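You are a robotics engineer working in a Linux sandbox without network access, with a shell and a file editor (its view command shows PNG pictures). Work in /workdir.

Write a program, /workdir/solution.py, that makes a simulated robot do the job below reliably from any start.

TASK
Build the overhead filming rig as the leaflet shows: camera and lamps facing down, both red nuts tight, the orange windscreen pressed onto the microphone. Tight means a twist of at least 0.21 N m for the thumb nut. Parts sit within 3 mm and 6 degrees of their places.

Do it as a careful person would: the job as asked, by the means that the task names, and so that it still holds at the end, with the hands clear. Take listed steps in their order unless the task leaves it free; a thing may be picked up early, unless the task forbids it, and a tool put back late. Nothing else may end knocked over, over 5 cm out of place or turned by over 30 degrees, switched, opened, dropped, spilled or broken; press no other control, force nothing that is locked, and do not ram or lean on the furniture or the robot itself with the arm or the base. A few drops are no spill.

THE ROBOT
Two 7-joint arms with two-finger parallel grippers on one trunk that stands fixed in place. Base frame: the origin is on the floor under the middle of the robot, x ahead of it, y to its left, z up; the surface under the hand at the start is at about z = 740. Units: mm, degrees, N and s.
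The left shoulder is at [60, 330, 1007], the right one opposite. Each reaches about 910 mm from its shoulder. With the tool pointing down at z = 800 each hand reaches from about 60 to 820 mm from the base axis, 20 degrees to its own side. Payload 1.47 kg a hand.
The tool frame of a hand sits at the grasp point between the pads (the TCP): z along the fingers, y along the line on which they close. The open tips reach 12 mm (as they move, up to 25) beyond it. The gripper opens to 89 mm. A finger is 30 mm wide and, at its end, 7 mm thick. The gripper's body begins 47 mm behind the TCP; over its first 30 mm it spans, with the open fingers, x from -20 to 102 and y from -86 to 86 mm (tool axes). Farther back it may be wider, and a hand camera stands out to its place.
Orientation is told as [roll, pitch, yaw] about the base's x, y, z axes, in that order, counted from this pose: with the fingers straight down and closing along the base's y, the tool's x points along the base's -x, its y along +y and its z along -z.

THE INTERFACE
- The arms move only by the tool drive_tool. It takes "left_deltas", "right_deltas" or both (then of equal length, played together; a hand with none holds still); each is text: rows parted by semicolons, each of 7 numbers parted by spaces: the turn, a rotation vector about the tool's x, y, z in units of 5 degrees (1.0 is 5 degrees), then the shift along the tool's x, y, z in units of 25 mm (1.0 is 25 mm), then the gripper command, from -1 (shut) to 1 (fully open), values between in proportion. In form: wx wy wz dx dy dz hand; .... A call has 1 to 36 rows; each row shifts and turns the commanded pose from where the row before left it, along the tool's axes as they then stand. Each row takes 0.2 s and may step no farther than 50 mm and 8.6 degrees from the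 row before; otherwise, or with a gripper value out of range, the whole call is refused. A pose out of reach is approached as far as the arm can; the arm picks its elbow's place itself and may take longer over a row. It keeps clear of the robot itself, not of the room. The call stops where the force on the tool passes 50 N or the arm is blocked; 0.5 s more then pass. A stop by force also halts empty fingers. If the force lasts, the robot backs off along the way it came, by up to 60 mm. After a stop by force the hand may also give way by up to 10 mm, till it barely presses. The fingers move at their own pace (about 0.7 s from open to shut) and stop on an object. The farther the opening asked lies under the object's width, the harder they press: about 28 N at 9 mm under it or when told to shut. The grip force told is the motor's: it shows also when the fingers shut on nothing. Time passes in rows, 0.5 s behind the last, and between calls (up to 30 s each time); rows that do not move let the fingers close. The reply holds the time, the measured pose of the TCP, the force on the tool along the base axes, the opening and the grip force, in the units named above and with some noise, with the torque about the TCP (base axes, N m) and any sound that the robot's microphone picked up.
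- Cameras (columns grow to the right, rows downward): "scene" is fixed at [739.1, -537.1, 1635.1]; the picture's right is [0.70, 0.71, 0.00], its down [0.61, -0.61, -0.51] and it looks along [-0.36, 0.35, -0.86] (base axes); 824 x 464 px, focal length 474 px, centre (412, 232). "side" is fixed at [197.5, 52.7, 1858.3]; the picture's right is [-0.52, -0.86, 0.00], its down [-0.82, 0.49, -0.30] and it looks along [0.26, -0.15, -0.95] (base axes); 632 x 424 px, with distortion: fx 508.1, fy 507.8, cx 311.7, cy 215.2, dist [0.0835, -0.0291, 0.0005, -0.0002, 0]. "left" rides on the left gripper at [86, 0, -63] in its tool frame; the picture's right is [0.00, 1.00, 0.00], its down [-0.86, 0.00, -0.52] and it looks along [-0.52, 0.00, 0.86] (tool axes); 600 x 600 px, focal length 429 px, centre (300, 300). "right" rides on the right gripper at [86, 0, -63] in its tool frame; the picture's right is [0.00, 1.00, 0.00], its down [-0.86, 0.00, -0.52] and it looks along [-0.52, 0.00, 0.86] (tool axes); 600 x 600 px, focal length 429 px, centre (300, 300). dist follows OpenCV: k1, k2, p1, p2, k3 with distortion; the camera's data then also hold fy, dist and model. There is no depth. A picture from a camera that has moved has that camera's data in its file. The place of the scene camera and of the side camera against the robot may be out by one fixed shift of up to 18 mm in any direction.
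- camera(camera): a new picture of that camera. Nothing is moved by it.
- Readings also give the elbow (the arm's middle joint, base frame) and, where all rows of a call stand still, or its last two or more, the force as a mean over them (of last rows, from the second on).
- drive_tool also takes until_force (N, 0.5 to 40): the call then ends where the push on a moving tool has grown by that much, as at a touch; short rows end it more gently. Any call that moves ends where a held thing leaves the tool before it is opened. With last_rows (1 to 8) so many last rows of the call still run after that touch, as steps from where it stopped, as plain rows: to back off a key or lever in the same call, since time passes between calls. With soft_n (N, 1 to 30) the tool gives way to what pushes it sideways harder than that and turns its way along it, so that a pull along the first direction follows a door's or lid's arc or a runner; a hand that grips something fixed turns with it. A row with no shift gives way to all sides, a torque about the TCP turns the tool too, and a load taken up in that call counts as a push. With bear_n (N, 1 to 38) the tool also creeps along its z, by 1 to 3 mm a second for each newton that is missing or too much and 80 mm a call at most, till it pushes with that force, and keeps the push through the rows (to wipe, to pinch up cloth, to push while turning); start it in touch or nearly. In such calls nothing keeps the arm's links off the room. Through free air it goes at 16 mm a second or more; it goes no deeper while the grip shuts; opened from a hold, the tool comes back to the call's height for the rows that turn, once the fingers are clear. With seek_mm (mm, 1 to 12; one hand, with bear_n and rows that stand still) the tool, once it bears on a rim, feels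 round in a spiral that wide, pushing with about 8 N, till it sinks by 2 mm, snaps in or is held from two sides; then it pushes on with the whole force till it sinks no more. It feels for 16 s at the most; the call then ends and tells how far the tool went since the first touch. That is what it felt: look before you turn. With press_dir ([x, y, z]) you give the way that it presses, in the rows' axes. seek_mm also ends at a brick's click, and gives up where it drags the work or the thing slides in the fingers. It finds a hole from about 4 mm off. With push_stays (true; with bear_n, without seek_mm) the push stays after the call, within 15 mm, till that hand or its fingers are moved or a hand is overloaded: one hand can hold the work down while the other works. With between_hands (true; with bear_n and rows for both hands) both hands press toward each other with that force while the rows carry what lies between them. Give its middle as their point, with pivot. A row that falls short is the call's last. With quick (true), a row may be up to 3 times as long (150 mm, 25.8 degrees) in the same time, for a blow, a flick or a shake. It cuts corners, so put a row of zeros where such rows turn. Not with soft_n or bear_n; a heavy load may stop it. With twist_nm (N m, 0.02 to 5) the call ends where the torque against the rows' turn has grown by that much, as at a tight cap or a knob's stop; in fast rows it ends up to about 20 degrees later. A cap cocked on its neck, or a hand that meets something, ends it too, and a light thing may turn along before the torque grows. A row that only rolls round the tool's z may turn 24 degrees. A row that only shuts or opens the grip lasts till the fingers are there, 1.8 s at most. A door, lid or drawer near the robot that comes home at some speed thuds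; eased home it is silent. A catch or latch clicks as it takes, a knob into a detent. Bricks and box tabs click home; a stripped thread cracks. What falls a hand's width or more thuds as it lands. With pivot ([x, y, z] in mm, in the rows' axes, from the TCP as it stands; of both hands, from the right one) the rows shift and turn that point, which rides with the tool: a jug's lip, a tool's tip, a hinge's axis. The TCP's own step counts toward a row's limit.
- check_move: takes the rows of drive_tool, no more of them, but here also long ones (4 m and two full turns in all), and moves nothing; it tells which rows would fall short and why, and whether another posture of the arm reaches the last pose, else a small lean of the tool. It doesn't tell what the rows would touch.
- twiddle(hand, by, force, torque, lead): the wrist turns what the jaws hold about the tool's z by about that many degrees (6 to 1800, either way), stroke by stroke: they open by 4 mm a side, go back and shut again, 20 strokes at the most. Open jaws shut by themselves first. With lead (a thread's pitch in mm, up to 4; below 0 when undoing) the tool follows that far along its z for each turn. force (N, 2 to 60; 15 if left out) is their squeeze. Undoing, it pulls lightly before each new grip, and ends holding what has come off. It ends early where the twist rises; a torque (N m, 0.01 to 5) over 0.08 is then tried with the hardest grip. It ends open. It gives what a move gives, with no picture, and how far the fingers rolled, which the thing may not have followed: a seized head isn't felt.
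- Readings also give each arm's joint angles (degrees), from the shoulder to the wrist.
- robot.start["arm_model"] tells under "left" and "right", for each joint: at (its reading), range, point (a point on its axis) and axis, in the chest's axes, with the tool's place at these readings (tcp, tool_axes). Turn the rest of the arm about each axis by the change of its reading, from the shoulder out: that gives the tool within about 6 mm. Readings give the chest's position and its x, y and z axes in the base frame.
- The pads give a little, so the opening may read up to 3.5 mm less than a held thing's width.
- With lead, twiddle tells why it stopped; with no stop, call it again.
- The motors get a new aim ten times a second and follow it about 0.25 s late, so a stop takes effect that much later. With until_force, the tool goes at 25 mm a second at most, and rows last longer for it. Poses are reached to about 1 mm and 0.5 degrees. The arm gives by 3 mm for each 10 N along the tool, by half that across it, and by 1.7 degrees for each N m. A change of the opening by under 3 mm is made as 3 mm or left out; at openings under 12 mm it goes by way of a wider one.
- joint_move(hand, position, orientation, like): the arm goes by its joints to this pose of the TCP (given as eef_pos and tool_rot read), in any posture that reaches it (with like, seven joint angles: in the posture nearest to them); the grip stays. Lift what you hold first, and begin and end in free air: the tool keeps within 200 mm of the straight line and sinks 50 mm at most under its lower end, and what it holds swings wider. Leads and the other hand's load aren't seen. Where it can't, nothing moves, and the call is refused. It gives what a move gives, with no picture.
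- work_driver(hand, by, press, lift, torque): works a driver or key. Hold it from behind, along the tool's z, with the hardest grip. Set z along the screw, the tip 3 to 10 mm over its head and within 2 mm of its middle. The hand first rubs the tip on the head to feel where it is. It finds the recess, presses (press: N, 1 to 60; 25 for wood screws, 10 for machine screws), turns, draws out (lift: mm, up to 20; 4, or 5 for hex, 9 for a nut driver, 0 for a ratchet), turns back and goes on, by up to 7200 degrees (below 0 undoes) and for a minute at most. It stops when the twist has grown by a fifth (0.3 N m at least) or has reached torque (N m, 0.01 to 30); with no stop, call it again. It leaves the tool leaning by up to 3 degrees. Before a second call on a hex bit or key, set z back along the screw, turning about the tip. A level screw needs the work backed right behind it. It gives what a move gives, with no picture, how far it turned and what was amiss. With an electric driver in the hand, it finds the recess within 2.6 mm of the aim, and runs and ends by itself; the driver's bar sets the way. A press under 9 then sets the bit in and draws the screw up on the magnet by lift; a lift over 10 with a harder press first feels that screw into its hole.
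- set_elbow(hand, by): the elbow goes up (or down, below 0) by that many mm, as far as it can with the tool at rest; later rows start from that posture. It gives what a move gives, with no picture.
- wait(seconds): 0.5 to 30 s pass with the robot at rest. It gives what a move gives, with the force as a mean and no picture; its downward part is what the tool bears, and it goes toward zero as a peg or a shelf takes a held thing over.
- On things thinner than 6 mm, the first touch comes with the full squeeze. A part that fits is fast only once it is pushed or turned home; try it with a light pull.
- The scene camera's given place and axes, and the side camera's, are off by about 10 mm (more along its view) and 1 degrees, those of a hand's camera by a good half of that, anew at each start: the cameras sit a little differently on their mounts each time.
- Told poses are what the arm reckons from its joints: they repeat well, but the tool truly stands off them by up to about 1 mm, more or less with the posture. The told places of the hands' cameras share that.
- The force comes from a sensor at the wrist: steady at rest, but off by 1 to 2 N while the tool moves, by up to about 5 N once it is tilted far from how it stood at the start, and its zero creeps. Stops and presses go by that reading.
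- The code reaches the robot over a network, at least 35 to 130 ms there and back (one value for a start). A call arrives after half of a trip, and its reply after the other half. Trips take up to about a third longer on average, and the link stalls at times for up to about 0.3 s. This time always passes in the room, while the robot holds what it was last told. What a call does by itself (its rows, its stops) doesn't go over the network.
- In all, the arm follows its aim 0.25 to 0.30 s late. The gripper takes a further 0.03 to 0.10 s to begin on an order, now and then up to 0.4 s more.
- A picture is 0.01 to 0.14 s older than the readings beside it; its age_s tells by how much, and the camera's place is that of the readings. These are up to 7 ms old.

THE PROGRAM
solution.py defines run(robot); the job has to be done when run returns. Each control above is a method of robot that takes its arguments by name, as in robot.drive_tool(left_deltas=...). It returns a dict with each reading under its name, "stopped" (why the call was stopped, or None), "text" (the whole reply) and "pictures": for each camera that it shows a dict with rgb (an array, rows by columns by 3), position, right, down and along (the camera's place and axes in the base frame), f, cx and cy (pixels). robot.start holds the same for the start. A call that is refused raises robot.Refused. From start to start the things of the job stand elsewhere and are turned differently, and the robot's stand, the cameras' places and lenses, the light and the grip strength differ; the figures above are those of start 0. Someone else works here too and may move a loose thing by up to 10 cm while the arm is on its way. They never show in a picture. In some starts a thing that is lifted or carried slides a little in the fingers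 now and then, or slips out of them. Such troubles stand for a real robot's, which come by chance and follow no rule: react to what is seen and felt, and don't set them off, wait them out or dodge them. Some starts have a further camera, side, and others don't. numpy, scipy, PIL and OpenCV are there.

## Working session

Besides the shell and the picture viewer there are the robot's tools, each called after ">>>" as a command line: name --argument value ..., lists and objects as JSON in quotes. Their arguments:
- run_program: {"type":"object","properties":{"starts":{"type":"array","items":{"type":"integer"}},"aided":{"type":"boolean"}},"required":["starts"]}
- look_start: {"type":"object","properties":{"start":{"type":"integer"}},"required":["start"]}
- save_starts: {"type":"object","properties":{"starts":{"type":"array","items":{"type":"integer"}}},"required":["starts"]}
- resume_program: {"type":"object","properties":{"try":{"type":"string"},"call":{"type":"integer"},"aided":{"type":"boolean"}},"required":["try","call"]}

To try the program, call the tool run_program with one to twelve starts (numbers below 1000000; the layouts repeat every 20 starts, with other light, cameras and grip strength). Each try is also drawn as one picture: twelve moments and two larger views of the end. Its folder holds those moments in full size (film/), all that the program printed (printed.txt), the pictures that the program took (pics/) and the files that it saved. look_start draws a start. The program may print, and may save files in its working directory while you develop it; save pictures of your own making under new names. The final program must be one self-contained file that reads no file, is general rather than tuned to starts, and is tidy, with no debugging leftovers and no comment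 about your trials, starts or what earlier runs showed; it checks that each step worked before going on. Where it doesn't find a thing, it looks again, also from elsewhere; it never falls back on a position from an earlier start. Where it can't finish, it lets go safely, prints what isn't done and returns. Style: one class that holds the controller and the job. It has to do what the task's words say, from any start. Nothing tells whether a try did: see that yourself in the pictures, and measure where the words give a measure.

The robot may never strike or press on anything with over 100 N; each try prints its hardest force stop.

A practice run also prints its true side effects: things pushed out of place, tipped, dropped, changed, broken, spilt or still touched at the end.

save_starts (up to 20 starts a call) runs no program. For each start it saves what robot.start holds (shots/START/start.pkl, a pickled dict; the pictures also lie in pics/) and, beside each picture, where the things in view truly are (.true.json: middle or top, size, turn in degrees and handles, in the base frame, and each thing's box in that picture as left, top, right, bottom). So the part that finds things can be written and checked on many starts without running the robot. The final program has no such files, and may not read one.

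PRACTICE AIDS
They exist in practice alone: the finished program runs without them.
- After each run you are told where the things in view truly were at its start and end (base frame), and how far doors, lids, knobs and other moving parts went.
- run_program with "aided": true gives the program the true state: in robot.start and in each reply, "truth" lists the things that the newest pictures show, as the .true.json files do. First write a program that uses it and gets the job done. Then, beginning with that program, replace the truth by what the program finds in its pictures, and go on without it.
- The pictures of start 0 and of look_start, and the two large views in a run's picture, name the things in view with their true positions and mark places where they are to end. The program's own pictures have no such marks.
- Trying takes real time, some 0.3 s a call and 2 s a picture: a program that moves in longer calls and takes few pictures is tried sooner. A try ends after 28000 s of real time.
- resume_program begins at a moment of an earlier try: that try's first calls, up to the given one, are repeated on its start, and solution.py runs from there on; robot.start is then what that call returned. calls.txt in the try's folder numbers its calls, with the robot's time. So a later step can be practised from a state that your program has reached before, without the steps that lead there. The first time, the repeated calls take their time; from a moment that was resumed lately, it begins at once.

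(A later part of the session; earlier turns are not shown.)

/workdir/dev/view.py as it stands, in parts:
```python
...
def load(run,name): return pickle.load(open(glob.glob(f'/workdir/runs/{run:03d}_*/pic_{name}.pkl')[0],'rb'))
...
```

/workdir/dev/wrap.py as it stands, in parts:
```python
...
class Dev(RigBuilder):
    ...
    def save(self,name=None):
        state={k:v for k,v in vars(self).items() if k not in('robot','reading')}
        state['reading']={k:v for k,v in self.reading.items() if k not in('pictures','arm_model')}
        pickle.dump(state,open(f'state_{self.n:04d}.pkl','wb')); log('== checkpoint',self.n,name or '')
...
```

```bash
cd /workdir; cat src/b_vision.py
```

```text
# ---------------------------------------------------------------- vision

def project(view, points):
    local = apply(inverse(view.camera), points)
    return local[..., :2] / np.maximum(local[..., 2:], 1.0) * view.focal + view.centre


def lookup(image, pixels):
    rows = pixels.reshape(-1, pixels.shape[-2], 2).astype(np.float32)
    return cv2.remap(image, rows, None, cv2.INTER_LINEAR).reshape(*pixels.shape[:-1], -1)


def normals(view, points, tangents):
    """The pixels of edge points, and the directions across the edge there."""
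    pixels = project(view, points)
    return pixels, unit(project(view, points + tangents) - pixels)[..., ::-1] * [-1, 1]


def doubled(directions):
    x, y = directions[..., 0], directions[..., 1]
    return np.stack([x * x - y * y, 2 * x * y], -1)


def edge_field(image):
    """Per pixel, a vector of length 0 to 1 at twice the angle of the colour gradient."""
    slopes = np.stack([cv2.Sobel(image, cv2.CV_32F, *order, scale=0.125) for order in ((1, 0), (0, 1))], -1)
    field = doubled(slopes).mean(2)
    energy = np.linalg.norm(field, axis=2, keepdims=True)
    return field / (energy + 6 + 6 * np.median(energy[energy > 0]))


def in_sight(view, points, scene):
    """Which points the view shows, with the scene's things and the fingers in the way."""
    clear = (np.abs(project(view, points) - view.centre) < view.centre - 5).all(1)
    blockers = [(thing.shape.solids, thing.pose, -0.3) for thing in scene]
    for solids, place, swell in blockers + [(finger_solids(view.width), view.tool, 1.2)]:
        local = inverse(place)
        clear[clear] = ~hidden(solids, apply(local, view.camera[:3, 3]), apply(local, points[clear]), swell)
    return clear


def seen_edges(view, thing, scene):
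    """The thing's visible edges in its own frame; a last column marks printed stripes."""
    edges = outline(thing.shape, apply(inverse(thing.pose), view.camera[:3, 3]))
    edges = np.c_[np.vstack([edges, thing.shape.stripes]), np.repeat([0, 1], [len(edges), len(thing.shape.stripes)])]
    return edges[in_sight(view, apply(thing.pose, edges[:, :3]), scene + [thing])]


def edge_offsets(view, pixels, across, stripe, reach):
    """How far across each pixel the nearest edge lies, and how strong it is."""
    ticks = np.arange(-np.ceil(reach) - 3.5, np.ceil(reach) + 3.6, 0.5)
    samples = pixels[:, None] + ticks[:, None] * across[:, None]
    along = across[:, None, ::-1] * [1, -1]
    profile = np.mean([lookup(view.image, samples + k * along) for k in (-1.5, 0, 1.5)], 0)
    step = np.linalg.norm(profile[:, 7:-5] - profile[:, 5:-7], axis=2) / np.sqrt(3)
    ridge = (profile[:, 6:-6] - (profile[:, :-12] + profile[:, 12:]) / 2).mean(2)
    response, ticks = np.maximum(np.where(stripe[:, None], ridge, step), 0), ticks[7:-7]
    before, here, after = response[:, :-2], response[:, 1:-1], response[:, 2:]
    merit = ((here >= before) & (here > after)) * np.sqrt(here) * np.exp(-(ticks / reach) ** 2)
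    best = np.arange(len(pixels)), merit.argmax(1)
    bend = np.minimum(before[best] - 2 * here[best] + after[best], -1e-6)
    return ticks[best[1]] + 0.25 * (before[best] - after[best]) / bend, here[best] * (merit.max(1) > 0)


def measure(view, thing, edges, reach):
    points = apply(thing.pose, edges[:, :3])
    pixels, across = normals(view, points, edges[:, 3:6] @ thing.pose[:3, :3].T)
    offsets, strength = edge_offsets(view, pixels, across, edges[:, 6] > 0, reach)
    return points, across, np.where(strength > 0, offsets, 0), strength ** 2 / (strength ** 2 + 9.0)


def refine(thing, views, scene, spread, frame, reaches=(3, 2, 1.5, 1.5)):
    """Fits the thing's pose to the edges; spread is how far it may be off along and about frame's axes."""
    start, total, axes = thing.pose, np.zeros(6), frame[:3, :3]
    stiffness = np.diag(1 / np.maximum(spread, 1e-3) ** 2)
    visible = [(view, seen_edges(view, thing, scene)) for view in views]
    for reach in reaches:
        matrix, vector = stiffness.copy(), -stiffness @ total
        for view, edges in visible:
            if len(edges):
                points, across, offsets, weight = measure(view, thing, edges, reach)
                pixels = project(view, points)
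                slope = np.stack([((project(view, points + a) - pixels) * across).sum(1) for a in axes.T], 1)
                rows = np.c_[slope, np.radians(np.cross(apply(inverse(frame), points), slope))]
                weight = weight * (1 + 8 * edges[:, 6]) / (1 + (3 * offsets / reach) ** 2) / 4
                matrix += rows.T @ (rows * weight[:, None])
                vector += rows.T @ (offsets * weight)
        total += np.linalg.solve(matrix, vector)
        thing.pose = nudged(start, total, frame)


def settle(thing, views, scene, spread, frame):
    """Brings a rough pose near enough for refine, by sampling poses on ever sharper edge fields."""
    random = np.random.default_rng(0)
    start, mean, scatter = thing.pose, np.zeros(6), np.diag(np.square(spread))
    for blur in (5, 5, 3, 3, 3, 1.5, 1.5, 1.5):
        steps = random.multivariate_normal(mean, scatter, 240)
        turns = Rotation.from_rotvec(steps[:, 3:], degrees=True).as_matrix().transpose(0, 2, 1)
        merit = -0.002 * ((steps / np.maximum(spread, 1e-3)) ** 2).sum(1)
        local = inverse(frame) @ start
        for view in views:
            edges = seen_edges(view, thing, scene)
            edges = edges[::len(edges) // 150 + 1]
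            if len(edges) > 5:
                points = apply(frame, apply(local, edges[:, :3]) @ turns + steps[:, None, :3])
                tangents = edges[:, 3:6] @ local[:3, :3].T @ turns @ frame[:3, :3].T
                pixels, across = normals(view, points, tangents)
                field = cv2.GaussianBlur(view.field, (0, 0), blur)
                merit += (lookup(field, pixels) * doubled(across)).sum(2).mean(1) / len(views)
        elite = steps[np.argsort(-merit)[:24]]
        mean, scatter = elite.mean(0), 0.85 * np.cov(elite.T) + 0.15 * scatter
        thing.pose = nudged(start, mean, frame)


def shares(view, points):
    """For each point, one over the number of those that fall on the same spot of the picture."""
    local = apply(inverse(view.camera), points)
    rays = local[:, :2] / local[:, 2:]
    return 1 / KDTree(rays).query_ball_point(rays, 1.2 / np.abs(local[:, 2]), return_length=True)


def evidence(thing, views, scene):
    """How many of the thing's visible edge points the pictures confirm, and of how many."""
    confirmed, count = 0.0, 0.0
    for view in views:
        edges = seen_edges(view, thing, scene)
        if len(edges):
            points, across, offsets, weight = measure(view, thing, edges, 2.0)
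            aligned = (unit(lookup(view.field, project(view, points) + offsets[:, None] * across))
                       * doubled(across)).sum(1) > 0.7
            share = shares(view, points)
            confirmed += share @ (weight * (np.abs(offsets) < 1.2) * (aligned | (edges[:, 6] > 0)))
            count += share.sum()
    return confirmed, count


def support(thing, views, scene):
    confirmed, count = evidence(thing, views, scene)
    return confirmed / (count + 10)


def candidates(model, views, height, centre, radius, count):
    """Upright poses, the base at height, whose plan outline best matches the pictures."""
    scale = 2.0
    ticks = np.arange(-radius - 200, radius + 200, scale)
    plane = np.stack(np.meshgrid(ticks + centre[0], ticks + centre[1], [height + model.plan[0, 2]]), -1)[:, :, 0]
    field = np.mean([edge_field(lookup(cv2.GaussianBlur(view.image, (0, 0), 1.0), project(view, plane)))
                     for view in views], 0)
    field = cv2.GaussianBlur(field, (0, 0), 1.0)
    extent = np.hypot(*model.plan[:, :2].T).max()
    size = int(extent / scale) + 2
    turns = np.arange(0, min(model.period, 180) or 1, min(12, 300 / extent))
    scores = []
    for turn in turns:
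        spin = pose(rpy=(0, 0, turn))[:2, :2]
        cells = np.round(model.plan[:, :2] @ spin.T / scale).astype(int) + size
        template = np.zeros((2 * size + 1, 2 * size + 1, 2), np.float32)
        template[cells[:, 1], cells[:, 0]] = -doubled(model.plan[:, 3:5] @ spin.T)
        scores.append(cv2.matchTemplate(field, template, cv2.TM_CCORR))
    plane, best, which = plane[size:-size, size:-size], np.max(scores, 0), np.argmax(scores, 0)
    best *= cv2.blur(tinted(views, plane, model).astype(np.float32), (17, 17)) > 0.15
    best[np.abs(plane[..., :2] - centre[:2]).max(2) > radius] = -np.inf
    poses = []
    for _ in range(count):
        peak = np.unravel_index(best.argmax(), best.shape)
        poses.append(pose((*plane[peak][:2], height), (0, 0, turns[which[peak]])))
        best[np.linalg.norm(plane - plane[peak], axis=2) < 12] = -np.inf
    half_turn = pose((*2 * model.plan[:, :2].mean(0), 0), (0, 0, 180))
    return poses + ([place @ half_turn for place in poses] if model.period == 360 else [])


def unexplained(view, scene):
    """The view with the known things and the fingers wiped from its edge field."""
    clouds = [apply(thing.pose, thing.shape.details) for thing in scene]
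    pixels = project(view, np.vstack([apply(view.tool, skin(finger_solids(view.width), 2.0)), *clouds]))
    columns, rows = pixels[(np.abs(pixels - view.centre) < view.centre).all(1)].round().astype(int).T
    known = np.zeros(view.field.shape[:2], np.uint8)
    known[rows, columns] = 1
    known = cv2.dilate(known, cv2.getStructuringElement(cv2.MORPH_ELLIPSE, (11, 11)))
    return Record(**{**vars(view), "field": view.field * (1 - known[..., None])})


def stray_spots(model, views, scene, centre, count):
    """Places, the likeliest first, where something of the shape's colour rests that the scene lacks."""
    plane = ground(np.vstack([table_plane(TABLE + 60), table_plane(TABLE + 400)]), scene)
    middles, corners, sightings = plane + 12 * UP, 0.0, 0.5
    for view in views:
        field = unexplained(view, scene).field
        strength = np.linalg.norm(field, axis=2, keepdims=True)
        field = lookup(cv2.GaussianBlur(np.dstack([field, strength]) * strength, (0, 0), 10), project(view, middles))
        visible = in_sight(view, middles.reshape(-1, 3), scene).reshape(plane.shape[:2])
        corners = corners + visible * np.sqrt(np.maximum(field[..., 2] - np.linalg.norm(field[..., :2], axis=2), 0))
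        sightings = sightings + visible
    merit = corners / sightings * np.minimum(cv2.blur(tinted(views, middles, model).astype(np.float32), (7, 7)), 0.3)
    merit /= 1 + (np.linalg.norm((plane - centre)[..., :2], axis=2) / 300) ** 2
    slabs = np.vstack([apply(thing.pose, thing.shape.surface) for thing in scene if thing.kind in SLABS])[:, :2]
    merit *= ((plane[..., :2] > slabs.min(0) - (15, 150)) & (plane[..., :2] < slabs.max(0) + (200, 150))).all(2)
    spots = []
    while len(spots) < count and merit.max() > 0:
        spots.append(plane[np.unravel_index(merit.argmax(), merit.shape)])
        merit[np.linalg.norm(plane - spots[-1], axis=2) < 40] = 0
    return spots


def attitudes(model):
    """Turns that show a shape from all sides, the more closely spaced the longer it is."""
    rings = 2 * int(np.clip(model.half.max() / 6, 6, 14))
    angles = [(yaw, tilt, turn) for tilt in np.linspace(0, 180, rings + 1)
              for yaw in np.linspace(0, 360, max(round(2 * rings * np.sin(np.radians(tilt))), 1), endpoint=False)
              for turn in np.arange(0, model.period or 1, 15 if model.period > 90 else 30)]
    turns = np.tile(np.eye(4), (len(angles), 1, 1))
    turns[:, :3, :3] = Rotation.from_euler("ZYZ", angles, degrees=True).as_matrix()
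    return turns


def rough_attitudes(kind, view, spot, count):
    """Unlike poses in which a part that rests near spot best matches the edges in a picture."""
    model, eye = SHAPES[kind], view.camera[:3, 3]
    extent, scale = np.linalg.norm(model.half), view.focal / np.linalg.norm(eye - spot - 15 * UP)
    cell = scale * (0.8 + extent / 60)
    size, reach = int(1.4 * extent * scale / cell), int((20 + 0.9 * extent) * scale / cell)
    ticks = np.arange(-size - reach, size + reach + 1) * cell
    middle = project(view, spot + 15 * UP)
    field = lookup(cv2.GaussianBlur(view.field, (0, 0), 1.2 * cell), middle + np.stack(np.meshgrid(ticks, ticks), -1))
    found = []
    for turn in attitudes(model):
        place = resting(model, turn, spot)
        local_eye, centre = apply(inverse(place), eye), apply(place, model.middle)
        edges = np.vstack([outline(model, local_eye), model.stripes])
        edges = edges[~hidden(model.solids, local_eye, edges[:, :3], -0.3)]
        pixels, across = normals(view, apply(place, edges[:, :3]), edges[:, 3:] @ turn[:3, :3].T)
        cells = np.clip(np.round((pixels - project(view, centre)) / cell).astype(int) + size, 0, 2 * size)
        template = np.zeros((2 * size + 1, 2 * size + 1, 2), np.float32)
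        template[cells[:, 1], cells[:, 0]] = doubled(across)
        _, score, _, peak = cv2.minMaxLoc(cv2.matchTemplate(field, template, cv2.TM_CCORR))
        ray = view.camera[:3, :3] @ np.r_[(middle + (np.array(peak) - reach) * cell - view.centre) / view.focal, 1]
        place = shifted(place, eye + ray * (centre - eye)[2] / ray[2] - centre)
        found.append((score / np.linalg.norm(template), place))
    poses = []
    for _, place in sorted(found, key=lambda entry: -entry[0]):
        if len(poses) < count and all(apart(model, place, other) > 25 for other in poses):
            poses.append(place)
    return poses


def apart(model, first, second):
    """The angle between two attitudes of a shape, leaving out the turns that make no difference."""
    change = inverse(first) @ second
    return max(lean(change), abs(wrap(heading(change), model.period)) if model.period else 0)


def fitted(kind, place, views, scene, spread):
    """A thing of this kind, fitted to the pictures from a rough pose."""
    thing = make(kind, place)
    settle(thing, views, scene, spread, place @ pose(thing.shape.middle))
    refine(thing, views, scene, np.minimum(spread, 3), thing.pose @ pose(thing.shape.middle))
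    return thing


def believable(thing, views, scene):
    """Whether the thing has its colour and leaves the known things their room."""
    known = [other for other in scene if other.kind in SHAPES]
    return (np.mean(room(apply(thing.pose, thing.shape.surface), known) < -2.5) < 0.15
            and np.mean(room(upper_side(thing) - 3 * UP, known) < -1) < 0.3 and has_its_colour(thing, views, scene))


def stray_part(kind, views, scene, spot, guesses=()):
    """The part that best explains the pictures round spot, in whatever attitude; None if none does."""
    model = SHAPES[kind]
    spread = np.repeat([3.0, min(7.0, 250 / model.half.max())], 3)
    wiped = [unexplained(view, scene) for view in views]

    def best_of(places):
        trials = [fitted(kind, place, views, scene, spread) for place in places]
        trials = [trial for trial in trials if believable(trial, views, scene)]
        return max(trials, key=lambda trial: np.dot(evidence(trial, wiped, scene), (1, -0.25)), default=None)

    clear = [view for view in wiped if in_sight(view, np.array([spot + 15 * UP]), scene)[0]]
    clear.sort(key=lambda view: np.linalg.norm(project(view, spot) - view.centre))
    rough = [place for view in clear[:2] if kind not in SLABS for place in rough_attitudes(kind, view, spot, 6)]
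    part = best_of([*guesses, *rough])
    if part and not model.period and support(part, views, scene) < 0.5:
        lying = [pose(middle_of(part), (0, 90, yaw)) @ pose(-model.middle) for yaw in range(0, 180, 20)]
        part = best_of([part.pose, *lying])
    if not part:
        return None
    flips = [(1, (0, 0, 0))] + [(share, (180, 0, 0)) for share in (0.6, 1, 1.4)]
    flips += [(1, (0, pitch, 0)) for pitch in (-90, 90) if model.period == 180]
    part = best_of([part.pose @ pose(share * model.middle, rpy) @ pose(-share * model.middle) for share, rpy in flips])
    if part and lean(part.pose) < 20:
        standing = fitted(kind, pose(part.pose[:3, 3], (0, 0, heading(part.pose))), views, scene, STANDING)
        part = standing if support(standing, views, scene) > support(part, views, scene) - 0.05 else part
    score = support(part, views, scene) if part else 0
    likely = score > (0.5 if kind == "post" else 0.42) and support(part, wiped, scene) > 0.2
    return part if likely or score > 0.7 else None


def tints(view, points):
    """Colours at points: the logs of red and blue over green, and of green over the plate's."""
    colour = np.log((lookup(view.image, project(view, points)) + 1) / view.grey)
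    return np.stack([colour[..., 0] - colour[..., 1], colour[..., 2] - colour[..., 1], colour[..., 1]], -1)


def tinted(views, plane, model):
    return np.any([np.linalg.norm(tints(view, plane)[..., :2] - model.tint, axis=2) < 0.3 for view in views], 0)


def has_its_colour(thing, views, scene):
    model, points = thing.shape, upper_side(thing)
    visible = [(view, points[in_sight(view, points, scene + [thing])]) for view in views]
    seen = [tints(view, spots) for view, spots in visible if len(spots)]
    if not seen:
        return False
    seen = np.vstack(seen)
    middling, bright = np.quantile(seen[:, 2], (0.5, 0.8))
    miss = np.linalg.norm(np.median(seen[:, :2], 0) - model.tint)
    lit_right = lean(thing.pose) > 120 or (bright > model.light[0] and middling < model.light[1])
    return lit_right and miss < 0.3 + 0.08 * np.linalg.norm(model.tint)


def patches(mask, plane, least):
    """The points of the plane in each connected patch of the mask, largest first."""
    _, labels, stats, _ = cv2.connectedComponentsWithStats(mask.astype(np.uint8))
    areas = stats[1:, cv2.CC_STAT_AREA]
    return [plane[labels == 1 + k] for k in np.argsort(-areas) if areas[k] >= least]


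def table_plane(height):
    return np.stack(np.meshgrid(np.arange(150, 950, 3.0), np.arange(-700, 750, 3.0), [height]), -1)[:, :, 0]


def bridge_poses(views):
    """Rough poses of the bridge, which may lean on a rim, from the blue in the pictures."""
    plane = table_plane(TABLE + 22)
    poses = []
    for patch in patches(tinted(views, plane, SHAPES["bridge"]), plane, 400)[:2]:
        middle, size, turn = cv2.minAreaRect(patch[:, :2].astype(np.float32))
        poses += [pose((*middle, TABLE + 12), (roll, 0, turn + 90 * (size[1] > size[0]))) for roll in (0, -25, 25)]
    return poses


def leaflet(views, scene):
    """The leaflet's leaning face as an obstacle, from where its white foot meets the table."""
    plane = table_plane(TABLE)
    colours = [(tints(view, plane), (np.abs(project(view, plane) - view.centre) < 290).all(2)) for view in views]
    white = [(np.linalg.norm(tint[..., :2], axis=2) < 0.25) & (tint[..., 2] > 0.6) for tint, _ in colours]
    mask = np.any(white, 0) & np.all([w | ~inside for w, (_, inside) in zip(white, colours)], 0)
    mask &= (plane[..., 0] > 560) & (plane[..., 1] < 150)
    mask &= room(plane.reshape(-1, 3), scene).reshape(mask.shape) > 12
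    for patch in patches(mask, plane, 500)[:1]:
        corners = cv2.convexHull(patch[:, :2].astype(np.float32))[:, 0]
        sides = np.roll(corners, -1, 0) - corners
        foot = sides[:, 1].argmin()
        place = pose((*corners[foot], TABLE), (0, 0, np.degrees(np.arctan2(sides[foot, 0], -sides[foot, 1]))))
        local = apply(inverse(place), patch)
        span = local[local[:, 0] < 60, 1]
        face = box(10, np.ptp(span) / 2 + 30, 0, 350, x=10, y=(span.min() + span.max()) / 2)
        return [Record(kind="leaflet", shape=shape([face], 360, 0), pose=place @ pose(rpy=(0, 25, 0)), base=None)]
    return []


def sighting(view, place, edges, reach):
    """Clear edge points of something that stands at place: their model points, pixels and normals."""
    points, across, offsets, weight = measure(view, Record(pose=place), edges, reach)
    pixels = project(view, points) + offsets[:, None] * across
    clear = (weight > 0.8) & (np.abs(pixels - view.centre) < view.centre - 8).all(1)
    return Record(view=view, points=edges[clear, :3], pixels=pixels[clear], across=across[clear])


def mount_by_fingers(views, mount):
    """The shift of the camera on the tool by which the fingers' edges fall on those in the pictures."""
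    edges, ticks = finger_edges(views[0].width), np.arange(-10, 10.1, 0.8)
    shifts = np.stack(np.meshgrid(ticks, ticks, ticks), -1).reshape(-1, 1, 3)
    field = cv2.GaussianBlur(np.mean([view.field for view in views], 0), (0, 0), 2.5)
    lens = Record(camera=mount, focal=views[0].focal, centre=views[0].centre)
    pixels, across = normals(lens, edges[:, :3] - shifts, edges[:, 3:])
    return shifted(mount, shifts[(lookup(field, pixels) * doubled(across)).sum((1, 2)).argmax(), 0])


def hand_eye(stripes, fingers, mount, plate):
    """The camera's pose on the tool and the plate's pose that explain all sightings."""
    def solution(x):
        return mount @ pose(x[:3], x[3:6]), pose(plate[:3, 3] + x[6:9], (0, 0, heading(plate) + x[9]))

    def errors(x):
        camera, place = solution(x)
        misses = [x[:3] / 10, x[3:6], [(place[2, 3] - TABLE - 16) * 0.7]]
        for sight, frame in [(s, place) for s in stripes] + [(s, s.view.tool) for s in fingers]:
            view = Record(camera=sight.view.tool @ camera, focal=sight.view.focal, centre=sight.view.centre)
            misses.append(((project(view, apply(frame, sight.points)) - sight.pixels) * sight.across).sum(1))
        return np.concatenate(misses)

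    fit = least_squares(errors, least_squares(errors, np.zeros(10)).x, loss="soft_l1", f_scale=0.7)
    return (*solution(fit.x), np.median(np.abs(fit.fun)))


def held_pose(kind, taken, latest, view, scene):
    """Where a part sits between the fingers, which may have slid or swung since it was taken or last seen."""
    pads = view.tool @ pose((0, 0, finger_reach(view.width) - 8))
    fingertips = apply(view.tool, skin(finger_solids(view.width)[::3], 3.0))
    starts = [(latest, 0, 0.0)] + [(latest, slide, 5.0) for slide in (-5, 0, 5, 10, 15)]
    starts += [(taken, slide, 0.5) for slide in (-6, -3, 0, 3, 6, 9, 12, *range(16, 50, 4))]
    trials = []
    for place, slide, swing in starts:
        trial = make(kind, shifted(place, -slide * UP))
        if abs(room(fingertips, [trial]).min()) < 3.5:
            if swing:
                settle(trial, [view], scene, np.array([1.3 + swing / 4, 0.3, 1.5, 0.3, swing, 0.3]), pads)
            refine(trial, [view], scene, [1, 0.4, 1, 0.4, 0.7 + swing / 6, 0.4], pads)
            trials.append(trial)

    def merit(trial):
        changes = [inverse(pads) @ trial.pose @ inverse(place) @ pads for place in (taken, latest)]
        moved = min(np.linalg.norm(change[:3, 3]) + np.degrees(Rotation.from_matrix(change[:3, :3]).magnitude())
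                    for change in changes)
        return support(trial, [view], scene) - 0.012 * min(moved, 18)

    return max(trials, key=merit).pose if trials else latest
```

```bash
cd /workdir; ls runs/040_start309/pics | grep png | tail -60 | tr '\n' ' '; echo; sed -n '345,470p' runs/040_start309/calls.txt | cut -c1-150
```

```text
263_right.png 268_right.png 353_right.png 359_right.png 369_left.png 372_left.png 375_left.png 379_left.png 382_left.png 386_left.png 389_left.png 395_left.png 398_left.png 402_left.png 405_left.png 416_right.png 433_left.png 436_left.png 439_left.png 443_left.png 446_left.png 450_left.png 453_left.png 465_right.png 481_left.png 485_left.png 488_left.png 492_left.png 495_left.png 500_left.png 503_left.png 510_left.png 513_left.png 518_left.png 521_left.png 532_right.png 549_left.png 552_left.png 555_left.png 559_left.png 562_left.png 567_left.png 571_left.png 577_left.png 580_left.png 585_left.png 588_left.png 600_right.png 616_left.png 619_left.png 622_left.png 626_left.png 629_left.png 634_left.png 637_left.png 643_left.png 646_left.png 651_left.png 654_left.png 666_right.png 
345 560.0 s camera
346 570.1 s drive_tool
347 572.4 s joint_move
348 574.8 s joint_move
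349 575.9 s wait
350 576.0 s camera
351 577.7 s joint_move
352 578.8 s wait
353 578.9 s camera
354 582.1 s joint_move
355 583.5 s joint_move
356 584.6 s wait
357 584.7 s camera
358 586.2 s joint_move
359 587.3 s wait
360 587.4 s camera
361 603.5 s joint_move
362 605.5 s joint_move
363 606.4 s drive_tool
364 609.7 s joint_move
365 611.4 s joint_move
366 613.0 s joint_move
367 614.1 s drive_tool
368 615.2 s wait
369 615.3 s camera
370 616.4 s drive_tool
371 617.2 s drive_tool
372 618.1 s drive_tool
373 618.9 s drive_tool
374 619.8 s drive_tool
375 621.0 s drive_tool
376 622.3 s drive_tool
377 623.8 s drive_tool
378 625.4 s wait
379 627.8 s joint_move
380 629.5 s joint_move
381 632.5 s joint_move
382 633.4 s drive_tool
383 635.5 s joint_move
384 636.6 s wait
385 636.7 s camera
386 638.5 s joint_move
387 639.7 s wait
388 639.8 s camera
389 641.4 s joint_move
390 642.5 s wait
391 642.6 s camera
392 647.8 s drive_tool
393 649.2 s joint_move
394 650.3 s wait
395 650.4 s camera
396 652.9 s joint_move
397 654.0 s wait
398 654.1 s camera
399 657.4 s joint_move
400 658.6 s joint_move
401 659.7 s wait
402 659.8 s camera
403 661.1 s joint_move
404 662.2 s wait
405 662.3 s camera
406 675.5 s joint_move
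407 676.9 s joint_move
408 678.8 s joint_move
409 679.7 s drive_tool
410 682.4 s joint_move
411 684.8 s joint_move
412 686.5 s joint_move
413 688.4 s drive_tool
414 689.5 s wait
415 689.6 s camera
416 690.7 s drive_tool
417 691.5 s drive_tool
418 692.4 s drive_tool
419 693.2 s drive_tool
420 694.1 s drive_tool
421 695.1 s drive_tool
422 696.4 s drive_tool
423 697.9 s drive_tool
424 699.5 s wait
425 701.1 s joint_move
426 702.6 s joint_move
427 705.0 s joint_move
428 705.8 s drive_tool
429 707.8 s joint_move
430 708.9 s wait
431 709.0 s camera
432 710.9 s joint_move
433 712.0 s wait
434 712.0 s camera
435 713.7 s joint_move
436 714.8 s wait
437 714.9 s camera
438 720.0 s drive_tool
439 721.4 s joint_move
440 722.5 s wait
441 722.6 s camera
442 724.2 s joint_move
443 725.4 s wait
444 725.5 s camera
445 728.0 s joint_move
446 729.2 s joint_move
447 730.3 s joint_move
448 731.4 s wait
449 731.5 s camera
450 732.8 s joint_move
451 733.9 s wait
452 734.0 s camera
453 745.7 s drive_tool
454 747.1 s joint_move
455 748.6 s joint_move
456 749.7 s joint_move
457 750.8 s wait
458 750.9 s camera
459 752.6 s joint_move
460 753.7 s wait
461 753.8 s camera
462 756.6 s joint_move
463 757.8 s joint_move
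464 758.8 s joint_move
465 759.9 s wait
466 760.0 s camera
467 761.3 s joint_move
468 762.4 s wait
469 762.5 s camera
470 774.9 s joint_move
```

View /workdir/runs/040_start309/film.png

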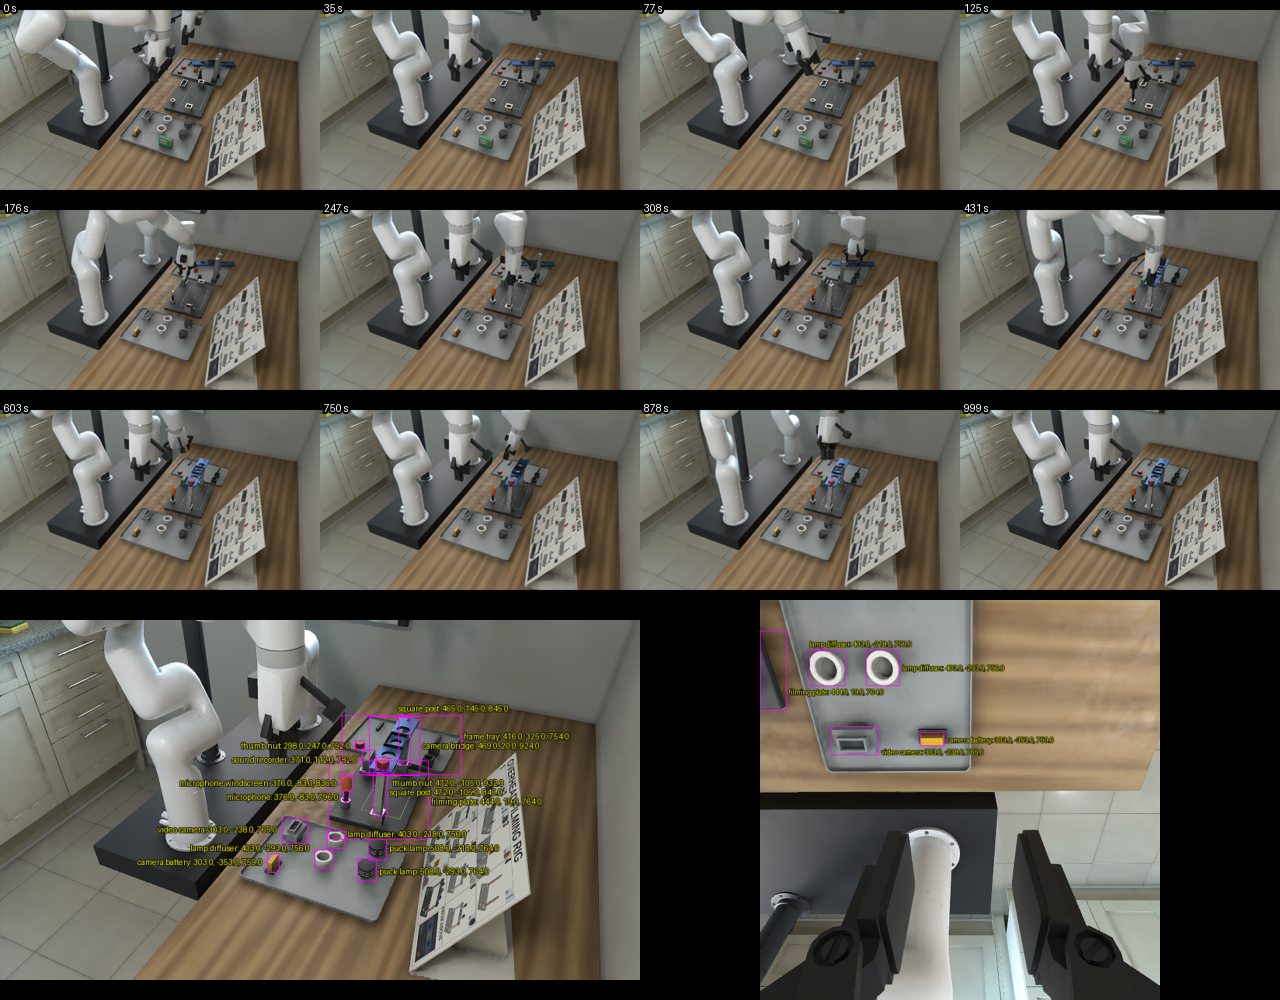

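```bash
cd /workdir; cat > /tmp/mont.py <<'EOF'
import sys, glob
from PIL import Image, ImageDraw
d=sys.argv[1]; out=sys.argv[2]; names=sys.argv[3:]
S=400; cols=4
rows=(len(names)+cols-1)//cols
im=Image.new('RGB',(cols*S,rows*S))
for i,n in enumerate(names):
    f=glob.glob(f'{d}/pics/{n}_*.png')[0]
    p=Image.open(f).convert('RGB').resize((S,S))
    ImageDraw.Draw(p).text((5,5),f.split('/')[-1],fill=(255,255,0))
    im.paste(p,((i%cols)*S,(i//cols)*S))
im.save(out)
EOF
python3 /tmp/mont.py runs/040_start309 v/m309a.png 353 359 369 372 375 379 382 386 389 395 398 402; python3 /tmp/mont.py runs/040_start309 v/m309b.png 405 416 433 436 439 443 446 450 453 465 481 485; sed -n '225,346p' runs/040_start309/calls.txt | awk '{printf "%s:%s ", $1, substr($4,1,5)}'
```

```text
225:wait 226:camer 227:joint 228:joint 229:joint 230:wait 231:camer 232:drive 233:drive 234:drive 235:drive 236:drive 237:drive 238:drive 239:drive 240:drive 241:drive 242:drive 243:drive 244:drive 245:drive 246:drive 247:drive 248:drive 249:drive 250:drive 251:drive 252:drive 253:drive 254:drive 255:drive 256:drive 257:drive 258:drive 259:drive 260:drive 261:drive 262:drive 263:drive 264:drive 265:drive 266:drive 267:drive 268:wait 269:wait 270:wait 271:drive 272:drive 273:drive 274:drive 275:drive 276:drive 277:drive 278:drive 279:drive 280:drive 281:drive 282:wait 283:wait 284:wait 285:drive 286:drive 287:drive 288:wait 289:wait 290:wait 291:drive 292:drive 293:drive 294:drive 295:drive 296:drive 297:drive 298:drive 299:drive 300:drive 301:drive 302:drive 303:drive 304:wait 305:wait 306:wait 307:drive 308:drive 309:wait 310:camer 311:drive 312:joint 313:joint 314:joint 315:wait 316:camer 317:wait 318:joint 319:joint 320:joint 321:joint 322:drive 323:joint 324:wait 325:camer 326:joint 327:wait 328:camer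 329:joint 330:wait 331:camer 332:drive 333:joint 334:wait 335:camer 336:joint 337:wait 338:camer 339:joint 340:joint 341:wait 342:camer 343:joint 344:wait 345:camer 346:drive 
```

View /workdir/v/m309a.png

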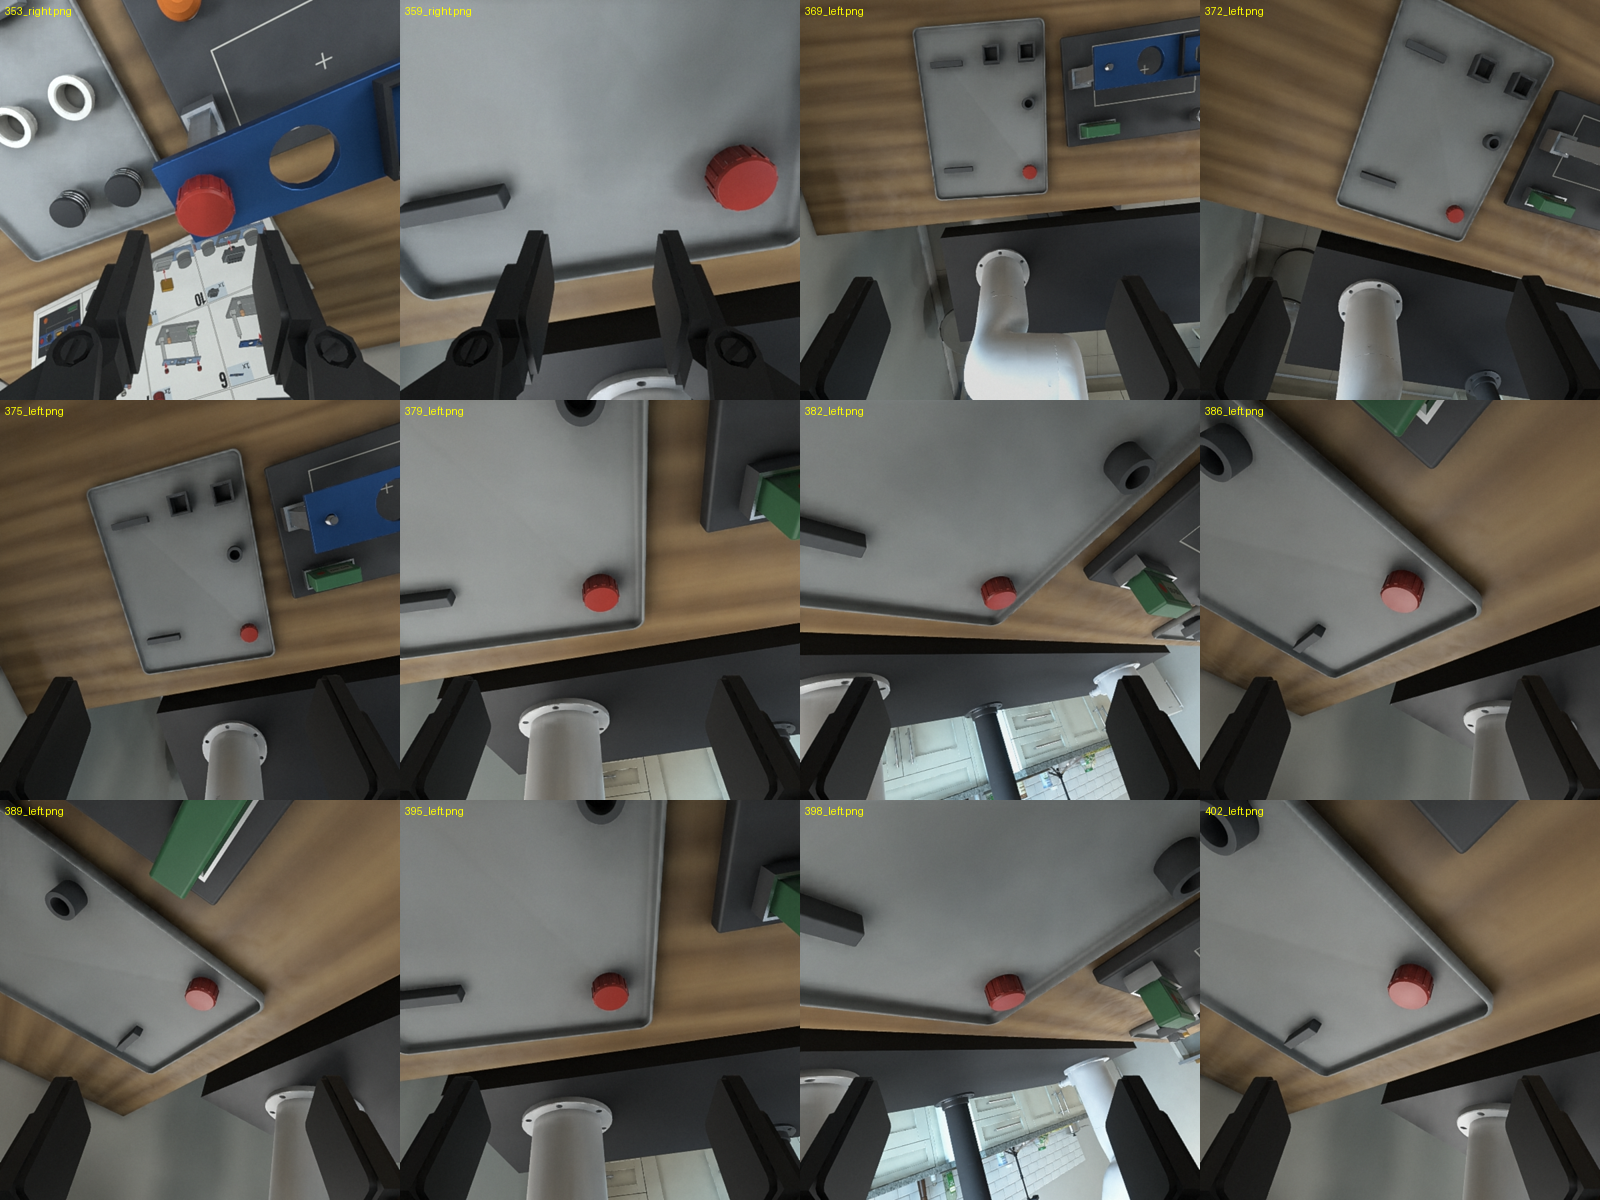

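View /workdir/v/m309b.png

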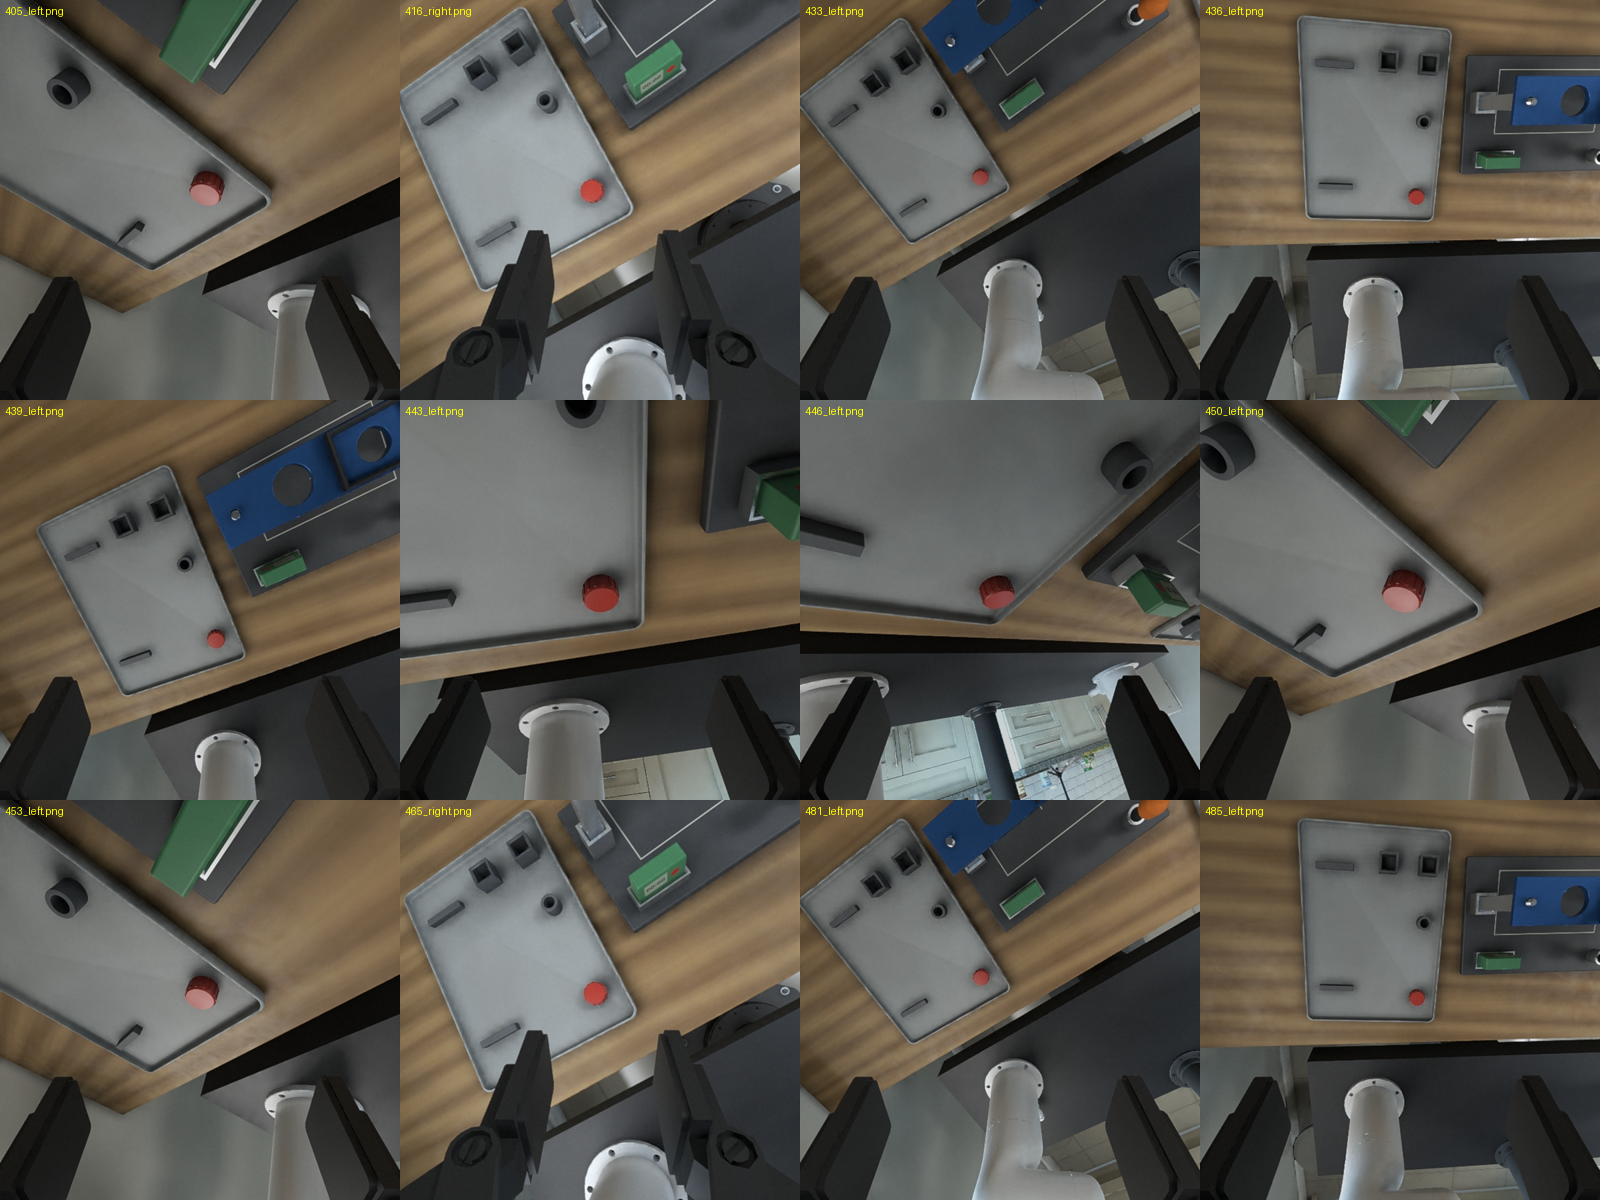

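```bash
cd /workdir; for n in 253 359 416 465 532; do python3 -c "
import json,glob
f=glob.glob('runs/040_start309/pics/${n}_*.json')[0]
d=json.load(open(f)); print(f.split('/')[-1], d['position'], d['along'])"; done; sed -n 1,200p src/a_geometry.py
```

```text
253_right.json [385.7, 294.4, 882.0] [-0.5047, 0.1264, -0.8541]
359_right.json [383.2, 295.4, 880.5] [-0.4993, 0.1291, -0.8567]
416_right.json [235.3, 187.3, 1114.9] [0.1374, 0.1386, -0.9808]
465_right.json [235.8, 182.3, 1114.6] [0.1487, 0.1578, -0.9762]
532_right.json [236.0, 184.7, 1120.3] [0.1819, 0.0975, -0.9784]
"""Builds the overhead filming rig of the leaflet with both arms.

Every thing is a small set of boxes and cylinders. The same models are fitted
to the edges in the hand cameras' pictures, and keep the hands off the scene.
Poses are 4 x 4 matrices; units are mm, degrees and N.
"""
import contextlib
import itertools
from types import SimpleNamespace as Record

import cv2
import numpy as np
from scipy.optimize import least_squares
from scipy.spatial import KDTree
from scipy.spatial.transform import Rotation

HANDS = ("left", "right")
SIDE = {"left": 1, "right": -1}
TABLE = 740.0
OPEN = 89.0
CAMERA_TURN = (-31.13, 0, 90)
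JOINTS_LOW = np.array([-100, -48, -1, 40, -110, 18, -155])
JOINTS_HIGH = np.array([100, 100, 1, 168, 110, 150, 155])
JOINTS_EASY = np.array([10, 15, 0.1, 25, 30, 15, 70])
SLABS = ("plate", "frame tray", "camera tray", "bridge")
UP = np.array([0.0, 0.0, 1.0])
STANDING = np.array([2.0, 2, 2, 0, 0, 3])


# ---------------------------------------------------------------- geometry

def pose(position=(0, 0, 0), rpy=(0, 0, 0)):
    matrix = np.eye(4)
    matrix[:3, :3] = Rotation.from_euler("xyz", rpy, degrees=True).as_matrix()
    matrix[:3, 3] = position
    return matrix


def spin(turn):
    return pose(rpy=(0, 0, turn))


FINGERS_DOWN = pose(rpy=(0, 180, 0))


def tool_pose(position, rpy):
    return pose(position, rpy) @ FINGERS_DOWN


def tool_angles(tool):
    return Rotation.from_matrix((tool @ FINGERS_DOWN)[:3, :3]).as_euler("xyz", degrees=True)


def inverse(matrix):
    return np.linalg.inv(matrix)


def apply(matrix, points):
    return np.asarray(points, float) @ matrix[:3, :3].T + matrix[:3, 3]


def shifted(matrix, by):
    return pose(by) @ matrix


def nudged(matrix, step, frame):
    """The pose after a shift and a rotation vector along and about the axes of frame."""
    change = pose(step[:3])
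    change[:3, :3] = Rotation.from_rotvec(step[3:], degrees=True).as_matrix()
    return frame @ change @ inverse(frame) @ matrix


def unit(vectors):
    return vectors / np.maximum(np.linalg.norm(vectors, axis=-1, keepdims=True), 1e-9)


def wrap(angle, period=360.0):
    return (angle + period / 2) % period - period / 2


def heading(matrix):
    return np.degrees(np.arctan2(matrix[1, 0], matrix[0, 0]))


def lean(matrix):
    return np.degrees(np.arccos(np.clip(matrix[2, 2], -1, 1)))


def box(a, b, low, high, x=0.0, y=0.0, hole=None, drawn=True):
    return Record(round=False, centre=np.array([x, y, (low + high) / 2]),
                  half=np.array([a, b, (high - low) / 2]), hole=hole, drawn=drawn)


def rod(r, low, high, x=0.0, y=0.0, hole=None, drawn=True):
    return Record(round=True, centre=np.array([x, y, (low + high) / 2]),
                  half=np.array([r, r, (high - low) / 2]), hole=hole and (hole, hole), drawn=drawn)


def line(start, end):
    """An edge as rows of a point and its tangent."""
    start, end = np.array(start, float), np.array(end, float)
    length = np.linalg.norm(end - start)
    inset = min(1.5 / length, 0.3)
    along = np.linspace(inset, 1 - inset, int(np.clip(length / 2.5, 2, 28)))[:, None]
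    return np.hstack([start + (end - start) * along, np.tile(unit(end - start), (len(along), 1))])


def rectangle(a, b, z, x=0.0, y=0.0):
    corners = [(x - a, y - b, z), (x + a, y - b, z), (x + a, y + b, z), (x - a, y + b, z)]
    return np.vstack([line(corners[i - 1], corners[i]) for i in range(4)])


def circle(r, z, x=0.0, y=0.0):
    t = np.linspace(0, 2 * np.pi, int(np.clip(r * 3, 16, 48)), endpoint=False)
    return np.c_[x + r * np.cos(t), y + r * np.sin(t), z + 0 * t, -np.sin(t), np.cos(t), 0 * t]


def turned(edges, rpy):
    return apply(pose(rpy=rpy), edges.reshape(-1, 3)).reshape(-1, 6)


def sharp_edges(solid):
    (x, y, z), (a, b, h) = solid.centre, solid.half
    if solid.round:
        edges = [circle(a, z + h, x, y), circle(a, z - h, x, y)]
        return edges + ([circle(solid.hole[0], z + h, x, y)] if solid.hole else [])
    edges = [rectangle(a, b, z + h, x, y), rectangle(a, b, z - h, x, y)]
    edges += [line((x + i, y + j, z - h), (x + i, y + j, z + h)) for i in (-a, a) for j in (-b, b)]
    return edges + ([rectangle(*solid.hole, z + h, x, y)] if solid.hole else [])


def outline(shape, eye):
    """All edges of a shape, with its cylinders' flanks as they show from eye."""
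    edges = [shape.edges]
    for solid in shape.solids:
        offset = eye[:2] - solid.centre[:2]
        r, _, h = solid.half
        if solid.round and solid.drawn and h > 2 and np.hypot(*offset) > 1.5 * r:
            towards, aside = np.arctan2(offset[1], offset[0]), np.arccos(r / np.hypot(*offset))
            for t in (towards - aside, towards + aside):
                middle = solid.centre + [r * np.cos(t), r * np.sin(t), 0]
                edges.append(line(middle - h * UP, middle + h * UP))
    return np.vstack(edges)


def crossing(origin, rays, half, is_round):
    """Where rays enter and leave an endless upright prism."""
    if is_round:
        a = (rays[:, :2] ** 2).sum(1) + 1e-9
        b = rays[:, :2] @ origin[:2]
        root = np.sqrt(np.maximum(b * b - a * (origin[:2] @ origin[:2] - half[0] ** 2), 0))
        return (-b - root) / a, (-b + root) / a
    first, second = (-half[:2] - origin[:2]) / rays[:, :2], (half[:2] - origin[:2]) / rays[:, :2]
    return np.minimum(first, second).max(1), np.maximum(first, second).min(1)


def hidden(solids, eye, points, swell):
    """Which points lie behind the solids, each grown by swell."""
    rays = points - eye + 1e-7
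    behind = np.zeros(len(points), bool)
    for solid in solids:
        origin, half = eye - solid.centre, solid.half + swell
        enter, leave = crossing(origin, rays, half, solid.round)
        low, high = (-half[2] - origin[2]) / rays[:, 2], (half[2] - origin[2]) / rays[:, 2]
        enter = np.maximum(np.maximum(enter, np.minimum(low, high)), 0)
        leave = np.minimum(np.minimum(leave, np.maximum(low, high)), 1)
        hit = enter < leave
        if solid.hole:
            hole_in, hole_out = crossing(origin, rays, np.array(solid.hole) - swell, solid.round)
            hit &= (hole_in > enter) | (hole_out < leave)
        behind |= hit
    return behind


def distance(solids, points):
    """Signed distance from points to the nearest solid."""
    nearest = np.full(len(points), np.inf)
    for solid in solids:
        local = np.abs(points - solid.centre)
        across = np.hypot(local[:, :1], local[:, 1:2]) if solid.round else local[:, :2]
        out = np.c_[across - solid.half[:across.shape[1]], local[:, 2] - solid.half[2]]
        gap = np.linalg.norm(np.maximum(out, 0), axis=1) + np.minimum(out.max(1), 0)
        if solid.hole:
            gap = np.maximum(gap, (np.array(solid.hole)[:across.shape[1]] - across).min(1))
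        nearest = np.minimum(nearest, gap)
    return nearest


def skin(solids, spacing):
    """Points all over the solids' surfaces."""
    clouds = []
    for solid in solids:
        ticks = [np.linspace(-1, 1, int(np.ceil(2 * h / spacing)) + 1) for h in solid.half]
        grid = np.stack(np.meshgrid(*ticks), -1).reshape(-1, 3)
        grid = grid[np.abs(grid).max(1) > 0.999]
        if solid.round:
            grid[:, :2] = unit(grid[:, :2]) * np.abs(grid[:, :2]).max(1, keepdims=True)
        clouds.append(solid.centre + grid * solid.half)
    return np.vstack(clouds)
```

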